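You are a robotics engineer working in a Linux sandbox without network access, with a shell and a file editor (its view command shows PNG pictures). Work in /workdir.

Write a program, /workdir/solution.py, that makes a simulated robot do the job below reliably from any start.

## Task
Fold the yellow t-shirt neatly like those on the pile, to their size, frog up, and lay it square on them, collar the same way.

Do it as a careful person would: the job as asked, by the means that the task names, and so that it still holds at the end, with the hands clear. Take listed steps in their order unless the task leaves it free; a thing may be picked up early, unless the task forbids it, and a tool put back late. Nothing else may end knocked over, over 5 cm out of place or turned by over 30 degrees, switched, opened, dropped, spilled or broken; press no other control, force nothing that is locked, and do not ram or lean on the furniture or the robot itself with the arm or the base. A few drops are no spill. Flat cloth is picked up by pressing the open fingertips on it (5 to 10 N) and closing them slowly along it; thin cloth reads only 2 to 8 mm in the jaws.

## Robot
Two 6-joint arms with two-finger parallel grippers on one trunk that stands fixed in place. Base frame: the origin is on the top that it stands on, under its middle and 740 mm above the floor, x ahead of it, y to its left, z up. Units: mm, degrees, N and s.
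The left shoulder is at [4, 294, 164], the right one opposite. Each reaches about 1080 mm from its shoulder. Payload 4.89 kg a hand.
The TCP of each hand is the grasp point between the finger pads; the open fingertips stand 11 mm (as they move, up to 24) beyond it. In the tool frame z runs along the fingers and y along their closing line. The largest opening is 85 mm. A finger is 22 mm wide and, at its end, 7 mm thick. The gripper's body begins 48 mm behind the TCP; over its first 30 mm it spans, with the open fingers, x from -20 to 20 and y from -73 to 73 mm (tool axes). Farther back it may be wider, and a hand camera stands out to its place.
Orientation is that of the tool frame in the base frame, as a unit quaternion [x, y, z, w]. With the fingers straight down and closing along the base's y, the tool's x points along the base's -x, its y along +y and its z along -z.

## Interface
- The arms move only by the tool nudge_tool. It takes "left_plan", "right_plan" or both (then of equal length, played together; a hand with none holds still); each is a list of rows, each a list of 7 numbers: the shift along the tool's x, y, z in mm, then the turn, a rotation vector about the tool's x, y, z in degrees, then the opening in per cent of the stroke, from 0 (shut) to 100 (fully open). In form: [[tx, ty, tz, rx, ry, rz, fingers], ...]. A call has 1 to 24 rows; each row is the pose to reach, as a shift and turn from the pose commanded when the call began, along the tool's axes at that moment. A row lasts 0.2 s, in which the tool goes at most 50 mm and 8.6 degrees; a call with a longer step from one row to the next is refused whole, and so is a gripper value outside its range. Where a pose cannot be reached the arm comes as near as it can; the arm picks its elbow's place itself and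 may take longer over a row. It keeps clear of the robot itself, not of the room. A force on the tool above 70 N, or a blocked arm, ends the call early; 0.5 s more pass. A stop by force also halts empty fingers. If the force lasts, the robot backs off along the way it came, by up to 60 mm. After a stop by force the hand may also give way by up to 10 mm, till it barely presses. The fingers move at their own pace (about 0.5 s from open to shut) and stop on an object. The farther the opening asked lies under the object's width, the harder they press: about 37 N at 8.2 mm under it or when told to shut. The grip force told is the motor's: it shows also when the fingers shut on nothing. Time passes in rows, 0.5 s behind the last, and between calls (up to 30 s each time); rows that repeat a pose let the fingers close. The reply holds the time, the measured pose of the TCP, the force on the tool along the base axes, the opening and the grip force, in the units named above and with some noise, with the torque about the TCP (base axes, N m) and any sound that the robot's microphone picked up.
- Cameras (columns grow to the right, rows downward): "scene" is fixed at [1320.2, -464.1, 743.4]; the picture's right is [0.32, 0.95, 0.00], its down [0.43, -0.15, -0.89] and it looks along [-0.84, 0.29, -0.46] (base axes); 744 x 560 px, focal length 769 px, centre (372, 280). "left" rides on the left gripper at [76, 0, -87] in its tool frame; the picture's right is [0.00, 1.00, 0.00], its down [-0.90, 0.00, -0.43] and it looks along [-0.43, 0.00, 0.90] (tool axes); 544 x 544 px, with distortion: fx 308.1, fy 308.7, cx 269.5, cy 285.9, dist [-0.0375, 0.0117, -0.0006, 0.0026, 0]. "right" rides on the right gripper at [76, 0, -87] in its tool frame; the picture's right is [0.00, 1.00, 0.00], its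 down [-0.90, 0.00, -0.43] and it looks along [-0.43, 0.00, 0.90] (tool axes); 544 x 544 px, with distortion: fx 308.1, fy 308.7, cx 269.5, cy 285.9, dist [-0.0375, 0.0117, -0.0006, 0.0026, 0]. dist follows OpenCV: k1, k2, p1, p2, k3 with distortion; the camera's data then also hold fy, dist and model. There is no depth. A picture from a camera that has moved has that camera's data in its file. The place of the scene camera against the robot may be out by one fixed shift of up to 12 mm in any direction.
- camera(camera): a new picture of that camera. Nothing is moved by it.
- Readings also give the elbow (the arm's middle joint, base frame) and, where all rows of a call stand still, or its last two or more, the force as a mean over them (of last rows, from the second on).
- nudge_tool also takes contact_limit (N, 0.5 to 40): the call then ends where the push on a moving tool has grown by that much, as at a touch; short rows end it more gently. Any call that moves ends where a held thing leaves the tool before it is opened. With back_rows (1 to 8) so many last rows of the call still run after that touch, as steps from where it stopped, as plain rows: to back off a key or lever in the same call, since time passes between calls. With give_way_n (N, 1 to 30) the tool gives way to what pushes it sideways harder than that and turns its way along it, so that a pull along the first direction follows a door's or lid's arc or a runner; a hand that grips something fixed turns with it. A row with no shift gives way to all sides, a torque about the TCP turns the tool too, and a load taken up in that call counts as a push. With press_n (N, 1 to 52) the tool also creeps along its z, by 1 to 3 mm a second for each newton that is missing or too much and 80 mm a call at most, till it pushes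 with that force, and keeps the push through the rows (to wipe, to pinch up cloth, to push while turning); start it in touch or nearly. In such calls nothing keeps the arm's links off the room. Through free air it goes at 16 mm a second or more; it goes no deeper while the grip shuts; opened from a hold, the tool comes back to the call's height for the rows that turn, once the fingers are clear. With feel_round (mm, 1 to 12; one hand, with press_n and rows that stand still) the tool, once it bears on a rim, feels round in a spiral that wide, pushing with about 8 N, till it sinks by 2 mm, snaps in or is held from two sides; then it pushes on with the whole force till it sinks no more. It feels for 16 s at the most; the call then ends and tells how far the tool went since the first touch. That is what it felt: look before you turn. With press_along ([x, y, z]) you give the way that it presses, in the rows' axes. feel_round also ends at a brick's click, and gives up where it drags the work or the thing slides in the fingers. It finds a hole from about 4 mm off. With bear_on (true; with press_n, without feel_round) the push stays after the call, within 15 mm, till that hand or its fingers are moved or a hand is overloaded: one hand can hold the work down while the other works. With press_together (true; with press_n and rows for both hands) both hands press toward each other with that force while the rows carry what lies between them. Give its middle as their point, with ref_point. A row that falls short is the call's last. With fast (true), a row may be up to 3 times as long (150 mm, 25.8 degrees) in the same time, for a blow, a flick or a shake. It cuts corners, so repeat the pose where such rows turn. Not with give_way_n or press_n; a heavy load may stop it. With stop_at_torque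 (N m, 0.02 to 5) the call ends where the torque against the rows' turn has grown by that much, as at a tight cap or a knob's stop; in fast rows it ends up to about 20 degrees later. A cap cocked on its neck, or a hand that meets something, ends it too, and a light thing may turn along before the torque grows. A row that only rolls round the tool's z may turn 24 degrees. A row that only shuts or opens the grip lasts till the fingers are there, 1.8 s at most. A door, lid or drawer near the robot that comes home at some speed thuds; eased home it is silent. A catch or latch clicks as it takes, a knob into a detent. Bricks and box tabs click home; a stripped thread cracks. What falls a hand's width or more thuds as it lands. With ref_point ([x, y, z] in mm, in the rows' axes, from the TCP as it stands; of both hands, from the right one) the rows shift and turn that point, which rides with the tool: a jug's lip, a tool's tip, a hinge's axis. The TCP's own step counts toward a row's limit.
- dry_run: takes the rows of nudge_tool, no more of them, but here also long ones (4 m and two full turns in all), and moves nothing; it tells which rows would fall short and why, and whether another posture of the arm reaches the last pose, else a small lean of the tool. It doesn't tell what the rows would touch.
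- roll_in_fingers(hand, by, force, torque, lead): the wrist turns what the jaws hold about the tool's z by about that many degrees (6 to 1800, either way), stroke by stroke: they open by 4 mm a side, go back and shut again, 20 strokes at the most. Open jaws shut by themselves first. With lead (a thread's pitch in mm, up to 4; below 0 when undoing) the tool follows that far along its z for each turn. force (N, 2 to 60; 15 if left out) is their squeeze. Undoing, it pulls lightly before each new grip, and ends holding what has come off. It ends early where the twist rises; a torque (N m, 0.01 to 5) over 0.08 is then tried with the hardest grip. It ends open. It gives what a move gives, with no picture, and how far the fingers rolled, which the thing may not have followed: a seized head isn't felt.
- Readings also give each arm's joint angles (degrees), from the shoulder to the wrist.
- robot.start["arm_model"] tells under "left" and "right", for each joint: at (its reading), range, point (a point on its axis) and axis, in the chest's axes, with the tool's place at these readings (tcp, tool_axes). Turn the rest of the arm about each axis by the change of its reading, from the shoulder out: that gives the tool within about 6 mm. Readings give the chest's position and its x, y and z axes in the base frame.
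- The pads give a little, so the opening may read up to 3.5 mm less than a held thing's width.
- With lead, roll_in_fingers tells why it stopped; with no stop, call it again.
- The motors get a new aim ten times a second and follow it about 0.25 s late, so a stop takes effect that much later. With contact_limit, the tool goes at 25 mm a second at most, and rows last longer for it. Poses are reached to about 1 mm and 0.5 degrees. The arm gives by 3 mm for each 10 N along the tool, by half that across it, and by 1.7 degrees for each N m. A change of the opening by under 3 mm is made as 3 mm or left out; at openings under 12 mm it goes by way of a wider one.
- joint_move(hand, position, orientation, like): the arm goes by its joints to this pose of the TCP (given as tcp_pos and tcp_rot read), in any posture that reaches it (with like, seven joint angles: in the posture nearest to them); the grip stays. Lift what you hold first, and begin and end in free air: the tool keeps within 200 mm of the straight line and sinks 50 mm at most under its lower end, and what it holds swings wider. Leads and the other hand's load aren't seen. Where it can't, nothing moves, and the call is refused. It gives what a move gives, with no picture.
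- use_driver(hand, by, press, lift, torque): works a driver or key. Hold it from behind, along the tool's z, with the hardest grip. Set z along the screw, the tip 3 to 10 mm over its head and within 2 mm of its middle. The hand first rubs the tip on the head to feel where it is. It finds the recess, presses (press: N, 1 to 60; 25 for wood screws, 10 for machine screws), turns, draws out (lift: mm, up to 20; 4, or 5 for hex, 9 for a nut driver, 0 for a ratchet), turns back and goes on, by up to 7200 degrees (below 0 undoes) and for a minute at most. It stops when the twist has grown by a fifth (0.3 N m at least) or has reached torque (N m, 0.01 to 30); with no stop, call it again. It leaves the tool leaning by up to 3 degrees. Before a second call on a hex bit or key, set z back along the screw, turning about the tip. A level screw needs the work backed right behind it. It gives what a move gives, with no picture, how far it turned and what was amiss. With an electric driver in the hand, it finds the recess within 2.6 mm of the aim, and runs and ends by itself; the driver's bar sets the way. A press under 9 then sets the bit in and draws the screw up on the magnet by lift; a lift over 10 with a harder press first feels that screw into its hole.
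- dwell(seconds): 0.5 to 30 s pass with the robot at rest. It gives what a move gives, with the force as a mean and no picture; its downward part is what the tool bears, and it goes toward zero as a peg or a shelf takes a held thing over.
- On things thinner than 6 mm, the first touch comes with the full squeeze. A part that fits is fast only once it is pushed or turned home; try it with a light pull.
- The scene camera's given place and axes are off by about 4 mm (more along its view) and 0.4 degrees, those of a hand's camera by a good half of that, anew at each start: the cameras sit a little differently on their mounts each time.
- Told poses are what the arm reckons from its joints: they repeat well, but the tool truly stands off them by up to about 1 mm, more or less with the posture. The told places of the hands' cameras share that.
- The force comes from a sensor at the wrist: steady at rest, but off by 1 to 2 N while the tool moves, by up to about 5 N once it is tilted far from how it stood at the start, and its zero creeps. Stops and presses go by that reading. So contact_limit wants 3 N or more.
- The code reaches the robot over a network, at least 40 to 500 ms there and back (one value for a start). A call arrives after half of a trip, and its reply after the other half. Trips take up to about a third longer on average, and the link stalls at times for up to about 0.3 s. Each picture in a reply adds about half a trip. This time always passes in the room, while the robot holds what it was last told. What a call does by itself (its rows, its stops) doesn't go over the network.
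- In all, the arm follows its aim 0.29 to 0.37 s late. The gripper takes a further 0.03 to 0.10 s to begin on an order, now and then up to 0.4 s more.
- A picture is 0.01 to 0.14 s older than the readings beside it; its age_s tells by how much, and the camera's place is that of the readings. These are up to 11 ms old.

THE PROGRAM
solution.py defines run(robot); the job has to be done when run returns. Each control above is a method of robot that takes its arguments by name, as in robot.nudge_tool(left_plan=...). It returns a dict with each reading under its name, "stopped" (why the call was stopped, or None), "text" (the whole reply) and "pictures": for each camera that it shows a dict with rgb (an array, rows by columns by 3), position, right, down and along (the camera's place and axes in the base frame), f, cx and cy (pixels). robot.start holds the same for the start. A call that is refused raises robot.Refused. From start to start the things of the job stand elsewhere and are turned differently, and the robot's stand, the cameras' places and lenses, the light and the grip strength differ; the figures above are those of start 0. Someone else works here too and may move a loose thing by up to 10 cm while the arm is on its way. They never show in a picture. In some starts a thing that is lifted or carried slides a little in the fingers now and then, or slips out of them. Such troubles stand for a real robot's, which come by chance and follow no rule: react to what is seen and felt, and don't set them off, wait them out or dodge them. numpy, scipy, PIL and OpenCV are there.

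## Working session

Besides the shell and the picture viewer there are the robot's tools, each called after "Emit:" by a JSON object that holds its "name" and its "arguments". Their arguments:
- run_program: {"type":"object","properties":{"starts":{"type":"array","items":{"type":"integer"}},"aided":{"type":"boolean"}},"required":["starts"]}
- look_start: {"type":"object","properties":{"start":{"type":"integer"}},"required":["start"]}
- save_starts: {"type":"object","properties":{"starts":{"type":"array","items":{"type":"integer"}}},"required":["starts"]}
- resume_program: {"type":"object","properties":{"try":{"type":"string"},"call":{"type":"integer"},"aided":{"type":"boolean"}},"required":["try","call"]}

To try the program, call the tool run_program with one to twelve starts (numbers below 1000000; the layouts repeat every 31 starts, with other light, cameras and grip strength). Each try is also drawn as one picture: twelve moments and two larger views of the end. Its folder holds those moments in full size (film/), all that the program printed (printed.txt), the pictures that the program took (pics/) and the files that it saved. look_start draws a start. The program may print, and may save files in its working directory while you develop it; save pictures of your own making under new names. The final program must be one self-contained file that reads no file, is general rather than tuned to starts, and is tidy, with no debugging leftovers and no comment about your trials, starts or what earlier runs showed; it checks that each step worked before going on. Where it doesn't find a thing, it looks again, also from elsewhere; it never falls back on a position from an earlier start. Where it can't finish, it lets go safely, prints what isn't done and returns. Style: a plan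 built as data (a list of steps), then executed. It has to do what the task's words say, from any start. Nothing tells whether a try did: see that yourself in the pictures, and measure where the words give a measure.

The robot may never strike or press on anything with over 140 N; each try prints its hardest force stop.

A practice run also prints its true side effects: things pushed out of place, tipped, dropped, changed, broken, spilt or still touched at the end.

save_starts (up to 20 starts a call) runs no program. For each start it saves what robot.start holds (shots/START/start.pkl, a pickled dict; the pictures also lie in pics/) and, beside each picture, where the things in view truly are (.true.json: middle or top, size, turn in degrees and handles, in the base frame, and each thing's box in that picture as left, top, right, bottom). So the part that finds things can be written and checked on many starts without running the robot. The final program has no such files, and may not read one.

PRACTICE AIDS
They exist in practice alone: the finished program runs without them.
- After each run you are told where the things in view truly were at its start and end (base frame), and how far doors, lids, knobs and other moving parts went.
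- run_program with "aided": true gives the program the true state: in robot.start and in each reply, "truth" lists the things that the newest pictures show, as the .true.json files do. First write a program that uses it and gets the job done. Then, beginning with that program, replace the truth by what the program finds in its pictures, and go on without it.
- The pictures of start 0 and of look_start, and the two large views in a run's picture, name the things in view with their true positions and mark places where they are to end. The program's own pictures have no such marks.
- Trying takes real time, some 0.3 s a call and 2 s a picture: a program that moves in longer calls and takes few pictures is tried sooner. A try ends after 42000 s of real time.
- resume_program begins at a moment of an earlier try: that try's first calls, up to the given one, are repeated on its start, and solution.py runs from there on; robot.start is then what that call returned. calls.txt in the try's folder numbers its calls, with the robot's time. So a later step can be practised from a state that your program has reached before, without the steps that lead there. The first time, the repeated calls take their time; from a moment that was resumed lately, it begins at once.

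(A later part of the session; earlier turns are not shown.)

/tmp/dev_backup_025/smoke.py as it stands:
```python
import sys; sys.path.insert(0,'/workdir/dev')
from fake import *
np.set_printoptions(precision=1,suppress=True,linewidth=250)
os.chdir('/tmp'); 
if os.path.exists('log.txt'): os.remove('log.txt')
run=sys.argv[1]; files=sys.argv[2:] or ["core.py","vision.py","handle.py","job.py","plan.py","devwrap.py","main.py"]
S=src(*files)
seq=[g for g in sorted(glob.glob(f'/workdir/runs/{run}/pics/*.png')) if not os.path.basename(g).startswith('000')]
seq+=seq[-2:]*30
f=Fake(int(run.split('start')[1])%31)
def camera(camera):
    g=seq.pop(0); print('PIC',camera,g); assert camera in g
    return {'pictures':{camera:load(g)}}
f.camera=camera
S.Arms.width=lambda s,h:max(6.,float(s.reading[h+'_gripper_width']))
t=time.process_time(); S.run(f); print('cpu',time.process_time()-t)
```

```bash
cd /workdir; for s in 233 239; do echo == $s; grep -v '^ \|^#.* t=\|choice\|^place' /tmp/rp$s/log.txt | cut -c1-220 | head -170; done; head -30 runs/025_start233/calls.txt
```

```text
== 233
wall 1798585904.1727848
STEP find the pile
#2 pic left 
#3 pic right 
pile Box(middle=array([ 214.7, -211.8]), angle=-22.405722887869764, length=214.0, width=182.0) edge 705.0 Space(side={'left': 620.0, 'right': 550.0}, front=790.0)
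#5 pic right 
#6 pic left 
STEP spread the shirt face down
MOVE one
take {'left': (array([288.1, -48. ]), -28)}
#10 dwell
#15 pic right 
#16 pic left 
STEP spread the shirt face down
body None off inf hem None ends (array([494., -44.]), array([360., 296.])) face up True
MOVE ends
take {'right': (array([490.2, -28.4]), -76), 'left': (array([377.9, 277.2]), -21)}
#20 dwell
span 318.7027979092137 gained 107.29676441076242
#27 pic right 
#28 pic left 
STEP spread the shirt face down
body Box(middle=array([466.7,  61.1]), angle=np.float64(-9.251511822831983), length=np.float64(364.35605216369026), width=np.float64(314.23281142320707)) off 22 hem (array([326., 236.]), array([262., -52.])) ends (array(
MOVE turn
take {'left': (array([335.5, 223.1]), -54), 'right': (array([277.4, -42.7]), 31)}
#32 dwell
#38 pic right 
#39 pic left 
STEP spread the shirt face down
body Box(middle=array([432.9,  48.4]), angle=np.float64(-89.9713474410353), length=np.float64(429.0758699848263), width=np.float64(312.5261328455953)) off 7 hem (array([578., 266.]), array([286., 264.])) ends (array([ 23
MOVE shoulders
take {'right': (array([240.5, -93.3]), 36), 'left': (array([ 574.9, -102.9]), -55)}
#43 dwell
#48 pic right 
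#49 pic left 
STEP spread the shirt face down
body Box(middle=array([421.7, 119.3]), angle=np.float64(174.9141594752348), length=np.float64(366.3730788548964), width=np.float64(320.6506820284818)) off 13 hem (array([578., -52.]), array([616., 250.])) ends (array([25
MOVE hem
take {'right': (array([566.4, -35.7]), -55), 'left': (array([599.4, 238.8]), 34)}
#53 dwell
#59 pic right 
#60 pic left 
no collar
STEP spread the shirt face down
body Box(middle=array([438.2,  32.8]), angle=np.float64(-173.93839380554795), length=np.float64(424.5315776156799), width=np.float64(311.07063942027895)) off 8 hem (array([670., -88.]), array([636., 208.])) ends (array([
MOVE hem
take {'right': (array([654.9, -71. ]), -8), 'left': (array([618.6, 196.5]), 75)}
#64 dwell
#70 pic right 
#71 pic left 
flat? Box(middle=array([430.5,  30.6]), angle=np.float64(-175.94887703889034), length=np.float64(427.89033666921415), width=np.float64(314.94189918506163)) off 6.2 sleeves -231.4123999103968 186.75446208696073
STEP fold in the first side
take {'left': (array([631. , -69.4]), 5), 'right': (array([ 361.7, -140. ]), 5)}
#75 dwell
#79 pic right 
#80 pic left 
moved 3.4696854388688223
profile 1 [-6. -5. -2.  1.  3.  7. 12. 14. 16. 20. 23. 23. 23. 22. 24. 32. 38. 46. 49. 45.]
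STEP fold in the first side
take {'right': (array([347.3, -74. ]), 5)}
#84 dwell
#88 pic right 
#89 pic left 
moved 3.4696854388688223
profile 1 [-4. -3. -2.  3.  4.  5.  8. 10. 11. 11. 11. 10.  9.  7.  5. 12. 22. 34. 36. 27.]
STEP fold in the first side
take {'right': (array([345.4, -53.1]), 5)}
#93 dwell
#97 pic right 
#98 pic left 
moved 3.7257335469541317
profile 1 [ -2.  -1.  -1.   1.   3.   3.   3.   3.   3.   2.   0.  -2.  -3.  -5. -11. -18.   0.  14.  16.   9.]
STEP fold in the second side
take {'left': (array([619.3, 169.5]), 5), 'right': (array([304.4, 222.4]), 5)}
#102 dwell
#107 pic right 
#108 pic left 
profile 1 [-8. -7. -7. -3. -2. -1. -0.  2.  2.  3.  3.  2.  2.  1. -5. -2. 14. 28. 28. 17.]
STEP fold in the second side
setback the arms cannot reach a carry
#111 pic right 
#112 pic left 
profile 1 [-8. -7. -7. -3. -2. -1. -0.  2.  3.  3.  3.  2.  2.  1. -3. -2. 14. 28. 28. 17.]
STEP fold in the second side
setback the arms cannot reach a carry
#115 pic right 
#116 pic left 
profile 1 [-8. -7. -7. -3. -1. -1. -0.  2.  3.  3.  4.  2.  2.  1. -3. -2. 12. 28. 28. 17.]
FAILED fold in the second side 191.59999999999997
STEP spread the shirt face down
MOVE one
take {'left': (array([637.7, 116.5]), 35)}
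#120 dwell
#125 pic right 
#126 pic left 
STEP spread the shirt face down
body None off inf hem None ends (array([ 464., -202.]), array([402., 264.])) face up False
MOVE ends
take {'right': (array([ 460.5, -186.4]), -77), 'left': (array([413.8, 251.7]), -67)}
#130 dwell
#135 pic right 
#136 pic left 
STEP spread the shirt face down
body None off inf hem None ends (array([ 516., -190.]), array([594., 268.])) face up False
MOVE sleeves
take {'left': (array([407.4, 129.8]), -15), 'right': (array([ 590.5, -180.2]), -75)}
#140 dwell
span 352.2210054284082 gained 73.77885511944754
#147 pic right 
#148 pic left 
STEP spread the shirt face down
body None off inf hem (array([622., 288.]), array([334., 306.])) ends (array([330., -86.]), array([618., 292.])) face up False
MOVE hem
take {'right': (array([602.8, 277.2]), 29), 'left': (array([347. , 288.2]), -49)}
#152 dwell
#158 pic right 
#159 pic left 
STEP spread the shirt face down
body Box(middle=array([441.8,  39.6]), angle=np.float64(-174.66547189900223), length=np.float64(425.65010967559914), width=np.float64(300.1708863025037)) off 6 hem (array([672., -78.]), array([648., 196.])) ends (array([
MOVE shoulders
take {'left': (array([267.6, 155.5]), -32), 'right': (array([ 297.9, -113.3]), 42)}
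#163 dwell
#169 pic right 
#170 pic left 
STEP spread the shirt face down
body Box(middle=array([390.6,  81.4]), angle=np.float64(-86.12938756257064), length=np.float64(380.74687707094193), width=np.float64(294.190011884566)) off 13 hem None ends (array([562., -68.]), array([222., 244.])) face
MOVE hem
take {'right': (array([510.7, 254.2]), 46), 'left': (array([244.1, 235.5]), -35)}
#174 dwell
#180 pic right 
#181 pic left 
flat? Box(middle=array([444.6,  44.1]), angle=np.float64(-177.31918213657755), length=np.float64(421.20374532066097), width=np.float64(287.65830506477624)) off 12.9 sleeves -195.58576509520844 178.51791147889386
STEP spread the shirt face down
body Box(middle=array([444.6,  44.1]), angle=np.float64(-177.31918213657755), length=np.float64(421.20374532066097), width=np.float64(287.65830506477624)) off 13 hem (array([668., -88.]), array([656., 196.])) ends (array
MOVE sleeves
take {'left': (array([377.6, 203.3]), 63), 'right': (array([ 370.5, -129. ]), -70)}
#185 dwell
span 326.01202617663455 gained 99.9879575063066
#192 pic right 
#193 pic left 
#195 pic left 
STEP spread the shirt face down
body None off inf hem None ends (array([ 322., -104.]), array([700., -66.])) face up False
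MOVE sleeves
take {'right': (array([681.7, -74. ]), 48), 'left': (array([342.1, -99.7]), 46)}
#199 dwell
span 329.5599499157085 gained 96.43962680681915
#206 pic right 
#207 pic left 
STEP spread the shirt face down
body None off inf hem None ends (array([ 356., -128.]), array([368., 328.])) face up False
MOVE one
take {'left': (array([357.5, 311. ]), -70)}
#211 dwell
#217 pic right 
#218 pic left 
STEP spread the shirt face down
body None off inf hem None ends (array([ 386., -168.]), array([414., 284.])) face up False
MOVE ends
take {'right': (array([ 387.8, -152.1]), 84), 'left': (array([406.6, 267.5]), 72)}
#222 dwell
span 417.3598010992608 gained 8.6408628845752
#228 pic right 
#229 pic left 
STEP spread the shirt face down
body None off inf hem None ends (array([ 586., -188.]), array([608., 262.])) face up False
MOVE sleeves
take {'right': (array([396. , -48.7]), 39), 'left': (array([597.3, 242.8]), 61)}
#233 dwell
span 351.19043972466034 gained 74.8086725885484
== 239
wall 1798585904.163882
STEP find the pile
#2 pic left 
#3 pic right 
pile Box(middle=array([ 322.2, -314.6]), angle=-30.852865721458983, length=214.0, width=182.0) edge 701.0 Space(side={'left': 620.0, 'right': 550.0}, front=786.0)
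#5 pic right 
#6 pic left 
STEP spread the shirt face down
MOVE one
take {'left': (array([339.6,  73.6]), -5)}
#10 dwell
#16 pic right 
#17 pic left 
STEP spread the shirt face down
body None off inf hem None ends (array([500., -94.]), array([374., 294.])) face up True
MOVE ends
take {'right': (array([496.4, -78.4]), -77), 'left': (array([386.4, 279.7]), -68)}
#21 dwell
span 373.2676131951578 gained 52.7325939922319
#28 pic right 
#29 pic left 
STEP spread the shirt face down
body Box(middle=array([465.3,  52.8]), angle=np.float64(-4.609676720063678), length=np.float64(343.78172520546656), width=np.float64(316.8542878195579)) off 14 hem (array([316., 214.]), array([280., -80.])) ends (array([
MOVE turn
take {'left': (array([329.1, 198.9]), -49), 'right': (array([296. , -71.5]), 34)}
#33 dwell
#39 pic right 
#40 pic left 
STEP spread the shirt face down
body Box(middle=array([417.3,  28.6]), angle=np.float64(-90.98032813160653), length=np.float64(434.17463913957346), width=np.float64(306.7996631318774)) off 4 hem (array([572., 246.]), array([278., 250.])) ends (array([ 
MOVE shoulders
take {'right': (array([ 225.1, -104. ]), 27), 'left': (array([ 570.2, -115.4]), -52)}
#44 dwell
#49 pic right 
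#50 pic left 
STEP spread the shirt face down
body None off inf hem (array([624., -80.]), array([600., 216.])) ends (array([624., -80.]), array([280., 250.])) face up False
MOVE hem
take {'right': (array([605.3, -67.6]), -48), 'left': (array([596.1, 197.3]), 42)}
#54 dwell
#60 pic right 
#61 pic left 
no collar
STEP spread the shirt face down
body Box(middle=array([437.5,  63.2]), angle=np.float64(178.30342278948976), length=np.float64(424.79686448359604), width=np.float64(316.30068100456623)) off 5 hem (array([ 642., -102.]), array([658., 200.])) ends (array
MOVE hem
take {'right': (array([624.6, -90.5]), -75), 'left': (array([639.7, 185.2]), 32)}
#65 dwell
#71 pic right 
#72 pic left 
no collar
STEP spread the shirt face down
body Box(middle=array([436.2,  60.9]), angle=np.float64(-179.2017324582642), length=np.float64(425.0207456004384), width=np.float64(316.473758175158)) off 3 hem None ends (array([274., -98.]), array([658., 210.])) face u
MOVE sleeves
take {'left': (array([371.4, 238.7]), 73), 'right': (array([ 368.2, -107.1]), -69)}
#76 dwell
span 340.5803080849854 gained 85.41962289123177
#83 pic right 
#84 pic left 
STEP spread the shirt face down
body Box(middle=array([426. ,  66.7]), angle=np.float64(-178.32164850364006), length=np.float64(304.92835220082), width=np.float64(315.43954018493235)) off 9 hem (array([582., -78.]), array([574., 218.])) ends (array([57
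MOVE hem
take {'right': (array([565. , -64.1]), -39), 'left': (array([558.6, 205.2]), 40)}
#88 dwell
#94 pic right 
#95 pic left 
flat? Box(middle=array([426.8,  54.2]), angle=np.float64(181.42567359397154), length=np.float64(432.25209128303584), width=np.float64(306.8834387921379)) off 4.4 sleeves -201.2207612519546 195.57549717188908
STEP fold in the first side
take {'left': (array([619.9, -65.5]), 1), 'right': (array([ 336.9, -116.5]), 1)}
#99 dwell
#104 pic right 
#105 pic left 
moved 5.474378657729403
profile 1 [-8. -4. -1.  3.  4.  6.  6.  7.  7.  6.  8.  7.  7.  6.  4.  5.  6.  6.  6.  5.]
STEP fold in the second side
take {'left': (array([620.3, 181.6]), 1), 'right': (array([328.6, 219.4]), 1)}
#109 dwell
#114 pic right 
#115 pic left 
profile 1 [-12.  -8.  -5.  -1.   0.   0.   1.   1.   1.   2.   2.   1.   1.   0.  -0.  -1.   1.   0.  -0.   1.]
profile -1 [-4.  2.  2.  1.  2.  0.  1.  1.  2.  0.  1. -1. -3. -6. -5. -5. -2. -2. -2. -3.]
STEP fold the hem up to the shoulders
hem sides (np.float64(79.17038969383366), np.float64(-87.0747063054441)) 5.9707248097016645
take {'right': (array([625.8,  -0.9]), 92), 'left': (array([623.7, 125.4]), -88)}
#119 dwell
#125 pic right 
#126 pic left 
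halved -27.848610724502826 216.1260413332878 [192. 195. 198. 200. 202. 200. 197. 186. 183. 183.] 0.014 Box(middle=array([305.2,  60.9]), angle=-165.52970695495605, length=np.float64(246.5671360990895), width=np.float64(2
STEP turn the shirt over onto the pile
packet -27.848610724502826 216.1260413332878 2.217671981934437 155.70174243338155 69.6972128325454
take {'right': (array([256.5, -22.1]), 104), 'left': (array([223.5, 105.7]), -76)}
#130 dwell
#137 pic right 
bare 2.748515726269517
#138 pic left 
on pile [ 22.5 -11.8] 6.100114606046333 16.746247104890926 4740.0
on pile [ 22.5 -11.8] 6.100114606046333 16.746247104890926 4740.0
STEP smooth and square it on the pile
offsets [ 16.  -8. -23.]
rough 0.036 0.048
stroke [[[-56.0, 32.0], [-67.0, 61.0]], [[-42.0, -78.0], [-69.0, -51.0]]] 14
take {'right': (array([ 291.9, -259. ]), 58)}
take {'right': (array([ 243.9, -358.9]), 58)}
#144 pic right 
bare 3.565690222528953
#145 pic left 
on pile [ 9.6 -7.3] -3.5543252417842837 9.73465112737162 5260.0
rough 0.033 0.045
on pile [ 9.6 -7.3] -3.5543252417842837 9.73465112737162 5260.0
rough 0.033 0.045
offsets [  3. -12. -12.]
STEP smooth and square it on the pile
offsets [  3. -12. -12.]
rough 0.033 0.045
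stroke [[[-62.0, 43.0], [-67.0, 61.0]], [[-62.0, -67.0], [-67.0, -49.0]]] 14
take {'left': (array([ 292.6, -246.3]), -122), 'right': (array([ 233.5, -339. ]), 58)}
#149 pic right 
bare -1.1993372158065088
#150 pic left 
on pile [6.4 4.8] 1.361571925535543 7.435348478969971 5288.0
rough 0.047 0.035
on pile [6.4 4.8] 1.361571925535543 7.435348478969971 5288.0
rough 0.047 0.035
offsets [-0. -1. -5.]
FAILED smooth and square it on the pile 265.6
STEP spread the shirt face down
MOVE off
take {'right': (array([ 321.4, -276.2]), 45)}
#154 dwell
#159 pic right 
#160 pic left 
STEP spread the shirt face down
MOVE one
take {'left': (array([408.6,  -9.9]), -86)}
#164 dwell
#169 pic right 
#170 pic left 
STEP spread the shirt face down
body None off inf hem None ends (array([ 350., -168.]), array([414., 268.])) face up False
MOVE ends
take {'right': (array([ 353.5, -152.4]), 78), 'left': (array([419.1, 244.2]), 68)}
#174 dwell
span 399.7786675327076 gained 26.221123280664926
#180 pic right 
#181 pic left 
STEP spread the shirt face down
body None off inf hem None ends (array([ 572., -232.]), array([592., 230.])) face up True
MOVE sleeves
take {'right': (array([296.1,  71.6]), -25), 'left': (array([ 588.2, -213.1]), -50)}
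#185 dwell
span 404.3381346834852 gained 21.661320846441868
#192 pic right 
#193 pic left 
STEP spread the shirt face down
body Box(middle=array([455.1,  91. ]), angle=np.float64(-179.36537772185704), length=np.float64(317.45187077330405), width=np.float64(318.98727845455085)) off 11 hem (array([618., -58.]), array([606., 238.])) ends (array
MOVE hem
take {'right': (array([606.1, -43.9]), -12), 'left': (array([592.3, 229.5]), 39)}
#197 dwell
#203 pic right 
#204 pic left 
flat? Box(middle=array([416.5,  59.1]), angle=np.float64(-179.51238704370033), length=np.float64(436.14270015094434), width=np.float64(302.7352117583077)) off 4.0 sleeves -186.42679766503954 194.0792372431459
STEP fold in the first side
take {'left': (array([608.4, -63. ]), -1), 'right': (array([ 316.9, -101.9]), -1)}
#208 dwell
#213 pic right 
#214 pic left 
moved 5.952933220107667
profile 1 [-8. -5. -3. -0.  0.  0. -1.  1.  2.  2.  3.  3.  1. -0. -2. -1. -1. -2. -0.  2.]
STEP fold in the second side
take {'left': (array([607.9, 182. ]), -1), 'right': (array([323.9, 226. ]), -1)}
1 2.2 s nudge_tool
2 2.3 s camera
3 2.5 s camera
4 4.4 s nudge_tool
5 4.4 s camera
6 4.6 s camera
7 9.0 s nudge_tool
8 11.3 s nudge_tool
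9 13.6 s nudge_tool
10 17.1 s nudge_tool
11 20.3 s nudge_tool
12 23.5 s nudge_tool
13 26.5 s nudge_tool
14 26.6 s camera
15 26.8 s camera
16 32.7 s nudge_tool
17 35.0 s nudge_tool
18 36.6 s nudge_tool
19 39.1 s nudge_tool
20 41.3 s nudge_tool
21 44.3 s nudge_tool
22 47.1 s nudge_tool
23 49.7 s nudge_tool
24 53.4 s nudge_tool
25 53.5 s camera
26 53.7 s camera
27 60.0 s nudge_tool
28 62.3 s nudge_tool
29 63.9 s nudge_tool
30 67.0 s nudge_tool
```

View /workdir/runs/025_start233/film.png

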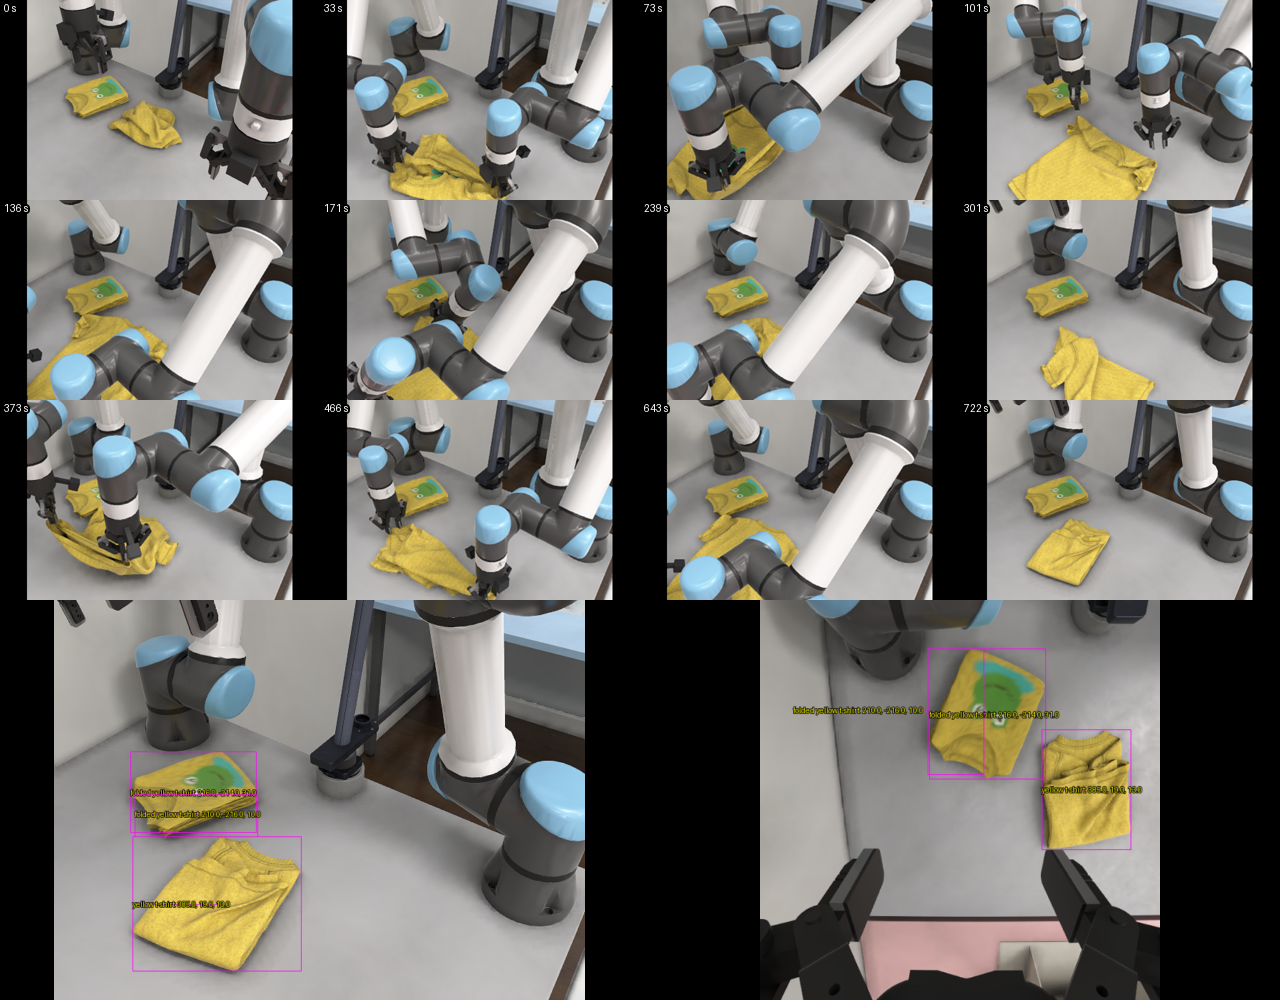

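```bash
cd /workdir; for s in 233 239; do echo == $s; grep -v '^ \|^#.* t=\|choice\|^place\|dwell\|^take\|^span' /tmp/rp$s/log.txt | sed 's/np.float64//g; s/\(\.[0-9]\)[0-9]*/\1/g' | cut -c1-200 | awk '/#204|#228/{f=1} f' | head -150; done; tail -5 /tmp/rp239.out; tail -5 /tmp/rp233.out
```

```text
== 233
#228 pic right 
#229 pic left 
STEP spread the shirt face down
body None off inf hem None ends (array([ 586., -188.]), array([608., 262.])) face up False
MOVE sleeves
#240 pic right 
#241 pic left 
STEP spread the shirt face down
body None off inf hem None ends (array([596., -50.]), array([316., 328.])) face up False
MOVE sleeves
#251 pic right 
#252 pic left 
STEP spread the shirt face down
body None off inf hem None ends (array([646., -14.]), array([186.,  -4.])) face up False
MOVE one
#262 pic right 
#263 pic left 
STEP spread the shirt face down
body None off inf hem None ends (array([ 506., -196.]), array([374., 276.])) face up False
MOVE ends
#272 pic right 
#273 pic left 
STEP spread the shirt face down
body None off inf hem None ends (array([ 540., -210.]), array([600., 294.])) face up False
MOVE sleeves
#284 pic right 
#285 pic left 
STEP spread the shirt face down
body Box(middle=array([467.3,  88.2]), angle=(-168.1), length=(431.6), width=(309.6)) off 19 hem (array([680., -10.]), array([656., 276.])) ends (array([ 388., -162.]), array([652., 280.])) face up Fa
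MOVE hem
#295 pic right 
#296 pic left 
flat? Box(middle=array([449.5,  22.5]), angle=(-170.9), length=(424.7), width=(299.8)) off 8.9 sleeves -173.3 194.4
STEP spread the shirt face down
body Box(middle=array([449.5,  22.5]), angle=(-170.9), length=(424.7), width=(299.8)) off 9 hem (array([668., -78.]), array([652., 202.])) ends (array([ 286., -128.]), array([654., 200.])) face up Fal
MOVE hem
#307 pic right 
#308 pic left 
flat? Box(middle=array([448.7,  24.7]), angle=(-170.2), length=(427.4), width=(300.6)) off 8.7 sleeves -183.1 188.0
STEP fold in the first side
#316 pic right 
#317 pic left 
moved 1.0
profile 1 [-6. -4. -1.  2.  5.  7.  8.  8.  8.  8.  7.  7.  6.  6.  5.  6.  6.  5.  5.  4.]
STEP fold in the second side
#325 pic right 
#326 pic left 
profile 1 [-16. -13. -10.  -6.  -3.  -0.   1.   0.   0.   0.   0.  -1.  -2.  -2.  -3.  -4.  -4.  -5.  -6.  -6.]
profile -1 [12. 15. 12.  8.  8.  8.  8.  8.  7.  5.  4.  3.  2.  2.  2.  1.  1.  1.  1.  1.]
STEP fold the hem up to the shoulders
hem sides ((67.2), (-103.1)) 15.1
#336 pic right 
#337 pic left 
halved -44.0 210.0 [189. 189. 189. 191. 191. 191. 191. 189. 179. 177. 176.] 0.0 Box(middle=array([368.3,   9.5]), angle=-168.9, length=(258.0), width=(192.0)) Box(middle=array([448.6,  25.3]), angle=-
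FAILED fold the hem up to the shoulders 591.6
STEP spread the shirt face down
MOVE one
#346 pic right 
#347 pic left 
STEP spread the shirt face down
body None off inf hem None ends (array([506., -54.]), array([238.,  52.])) face up False
MOVE one
#356 pic right 
#357 pic left 
STEP spread the shirt face down
body None off inf hem None ends (array([506., -54.]), array([238.,  52.])) face up False
MOVE one
#366 pic right 
#367 pic left 
STEP spread the shirt face down
body None off inf hem None ends (array([506., -54.]), array([238.,  52.])) face up False
MOVE one
#376 pic right 
#377 pic left 
STEP spread the shirt face down
body None off inf hem None ends (array([506., -54.]), array([238.,  52.])) face up False
MOVE one
#386 pic right 
#387 pic left 
STEP spread the shirt face down
body None off inf hem None ends (array([506., -54.]), array([238.,  52.])) face up False
MOVE one
#396 pic right 
#397 pic left 
STEP spread the shirt face down
body None off inf hem None ends (array([506., -54.]), array([238.,  52.])) face up False
MOVE one
#406 pic right 
#407 pic left 
STEP spread the shirt face down
body None off inf hem None ends (array([506., -54.]), array([238.,  52.])) face up False
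MOVE one
#416 pic right 
#417 pic left 
STEP spread the shirt face down
body None off inf hem None ends (array([506., -54.]), array([238.,  52.])) face up False
MOVE one
#426 pic right 
#427 pic left 
STEP spread the shirt face down
body None off inf hem None ends (array([506., -54.]), array([238.,  52.])) face up False
MOVE one
#436 pic right 
#437 pic left 
STEP spread the shirt face down
body None off inf hem None ends (array([506., -54.]), array([238.,  52.])) face up False
MOVE one
#446 pic right 
#447 pic left 
STEP spread the shirt face down
body None off inf hem None ends (array([506., -54.]), array([238.,  52.])) face up False
MOVE one
#456 pic right 
#457 pic left 
STEP spread the shirt face down
body None off inf hem None ends (array([506., -54.]), array([238.,  52.])) face up False
MOVE one
#466 pic right 
#467 pic left 
STEP spread the shirt face down
body None off inf hem None ends (array([506., -54.]), array([238.,  52.])) face up False
MOVE one
#476 pic right 
#477 pic left 
STEP spread the shirt face down
body None off inf hem None ends (array([506., -54.]), array([238.,  52.])) face up False
MOVE one
#486 pic right 
#487 pic left 
STEP spread the shirt face down
body None off inf hem None ends (array([506., -54.]), array([238.,  52.])) face up False
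MOVE one
#496 pic right 
#497 pic left 
STEP spread the shirt face down
body None off inf hem None ends (array([506., -54.]), array([238.,  52.])) face up False
MOVE one
#506 pic right 
#507 pic left 
STEP spread the shirt face down
body None off inf hem None ends (array([506., -54.]), array([238.,  52.])) face up False
MOVE one
#516 pic right 
#517 pic left 
STEP spread the shirt face down
body None off inf hem None ends (array([506., -54.]), array([238.,  52.])) face up False
MOVE one
#526 pic right 
#527 pic left 
STEP spread the shirt face down
== 239
#204 pic left 
flat? Box(middle=array([416.5,  59.1]), angle=(-179.5), length=(436.1), width=(302.7)) off 4.0 sleeves -186.4 194.0
STEP fold in the first side
#213 pic right 
#214 pic left 
moved 5.9
profile 1 [-8. -5. -3. -0.  0.  0. -1.  1.  2.  2.  3.  3.  1. -0. -2. -1. -1. -2. -0.  2.]
STEP fold in the second side
#222 pic right 
#223 pic left 
profile 1 [-12. -11.  -9.  -6.  -6.  -6.  -7.  -7.  -4.  -4.  -3.  -3.  -5.  -6.  -8.  -7.  -9.  -9.  -8.  -6.]
profile -1 [-16.   2.   1.   2.   2.   4.   4.   3.   4.   4.   6.   6.   5.   5.   6.   6.   7.   7.   7.   6.]
STEP fold the hem up to the shoulders
hem sides ((79.4), (-85.6)) -4.4
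#233 pic right 
#234 pic left 
halved -26.6 218.0 [184. 183. 182. 183. 184. 185. 187. 186. 184. 184.] 0.0 Box(middle=array([322.9,  79. ]), angle=184.4, length=(248.1), width=(187.3)) Box(middle=array([416.6,  86.3]), angle=184.4, 
STEP turn the shirt over onto the pile
packet -26.6 218.0 -0.8 161.7 67.3
#245 pic right 
bare 2.6
#246 pic left 
FAILED turn the shirt over onto the pile 442.5
STEP spread the shirt face down
MOVE off
#256 pic right 
#257 pic left 
  File "sol", line 1492, in camera
  File "/tmp/smoke239.py", line 12, in camera
    g=seq.pop(0); print('PIC',camera,g); assert camera in g
                                                ^^^^^^^^^^^
AssertionError
PIC left /workdir/runs/025_start233/pics/355_left.png
PIC right /workdir/runs/025_start233/pics/354_right.png
PIC left /workdir/runs/025_start233/pics/355_left.png
Not done: spread the shirt face down; fold in the first side; fold in the second side; fold the hem up to the shoulders; turn the shirt over onto the pile; smooth and square it on the pile.
cpu 107.830539554
```

```bash
cd /workdir; rp(){ s=$1; sed "s#os.chdir('/tmp')#os.makedirs('/tmp/rp$s',exist_ok=True); os.chdir('/tmp/rp$s')#" dev/smoke.py > /tmp/smoke$s.py; timeout 550 python3 /tmp/smoke$s.py 025_start$s core.py vision.py handle.py job.py plan.py devwrap.py main_plain.py > /tmp/rp$s.out 2>&1; echo $s $(tail -2 /tmp/rp$s.out); }; (for s in 228 232 229 230 234; do rp $s; done) & (for s in 237 231 235 236 238; do rp $s; done) ; wait; for s in $(seq 228 239); do cp /tmp/rp$s/log.txt runs/025_start$s/log.txt; done
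```

```text
228 The shirt lies folded on the pile. cpu 58.574624002
237 The shirt lies folded on the pile. cpu 60.146427091
232 ^^^^^^^^^^^ AssertionError
231 The shirt lies folded on the pile. cpu 34.549458081
235 The shirt lies folded on the pile. cpu 23.467823437
236 The shirt lies folded on the pile. cpu 17.851850826
229 The shirt lies folded on the pile. cpu 49.160891095000004
230 The shirt lies folded on the pile. cpu 21.469087525
238 The shirt lies folded on the pile. cpu 29.804506753000002
234 The shirt lies folded on the pile. cpu 20.903344085
```

```bash
cd /workdir; python3 dev/seq.py 7 runs/025_start233; for s in $(seq 228 239); do echo $s $(tail -1 runs/025_start$s/calls.txt) $(grep -h 'MOVE\|FAILED\|setback' runs/025_start$s/log.txt | head -40 | sed 's/MOVE //' | cut -c1-40 | tr '\n' ','); done
```

```text
228 195 509.1 s camera one,ends,sleeves,turn,sleeves,hem,hem,shoulders,hem,one,ends,sleeves,hem,shoulders,hem,
229 136 355.7 s camera one,ends,turn,shoulders,hem,hem,sleeves,hem,hem,
230 87 202.2 s camera one,ends,sleeves,hem,
231 125 316.4 s camera one,ends,hem,hem,shoulders,hem,sleeves,hem,
232 190 461.2 s camera one,ends,turn,shoulders,hem,FAILED smooth and square it on the pile ,off,
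233 307 721.7 s camera one,ends,turn,shoulders,hem,hem,setback the arms cannot reach a carry,setback the arms cannot reach a carry,FAILED fold in the second side 191.59999,one,ends,sleeves,hem,shoulders,hem,sleeves,sleeves,one,ends,sleeves,sleeves,one,ends,sleeves,hem,hem,FAILED fold the hem up to the shoulders ,one,one,one,one,one,one,one,one,one,one,one,one,one,
234 86 212.2 s camera one,ends,sleeves,hem,
235 88 202.4 s camera one,ends,sleeves,sleeves,hem,
236 78 187.1 s camera one,ends,hem,
237 227 544.3 s camera one,ends,sleeves,hem,ends,sleeves,hem,FAILED fold the hem up to the shoulders ,one,one,ends,sleeves,hem,hem,sleeves,hem,
238 98 233.1 s camera one,ends,turn,shoulders,hem,
239 266 701.2 s camera one,ends,turn,shoulders,hem,hem,sleeves,hem,FAILED smooth and square it on the pile ,off,one,ends,sleeves,hem,FAILED turn the shirt over onto the pile,off,
```

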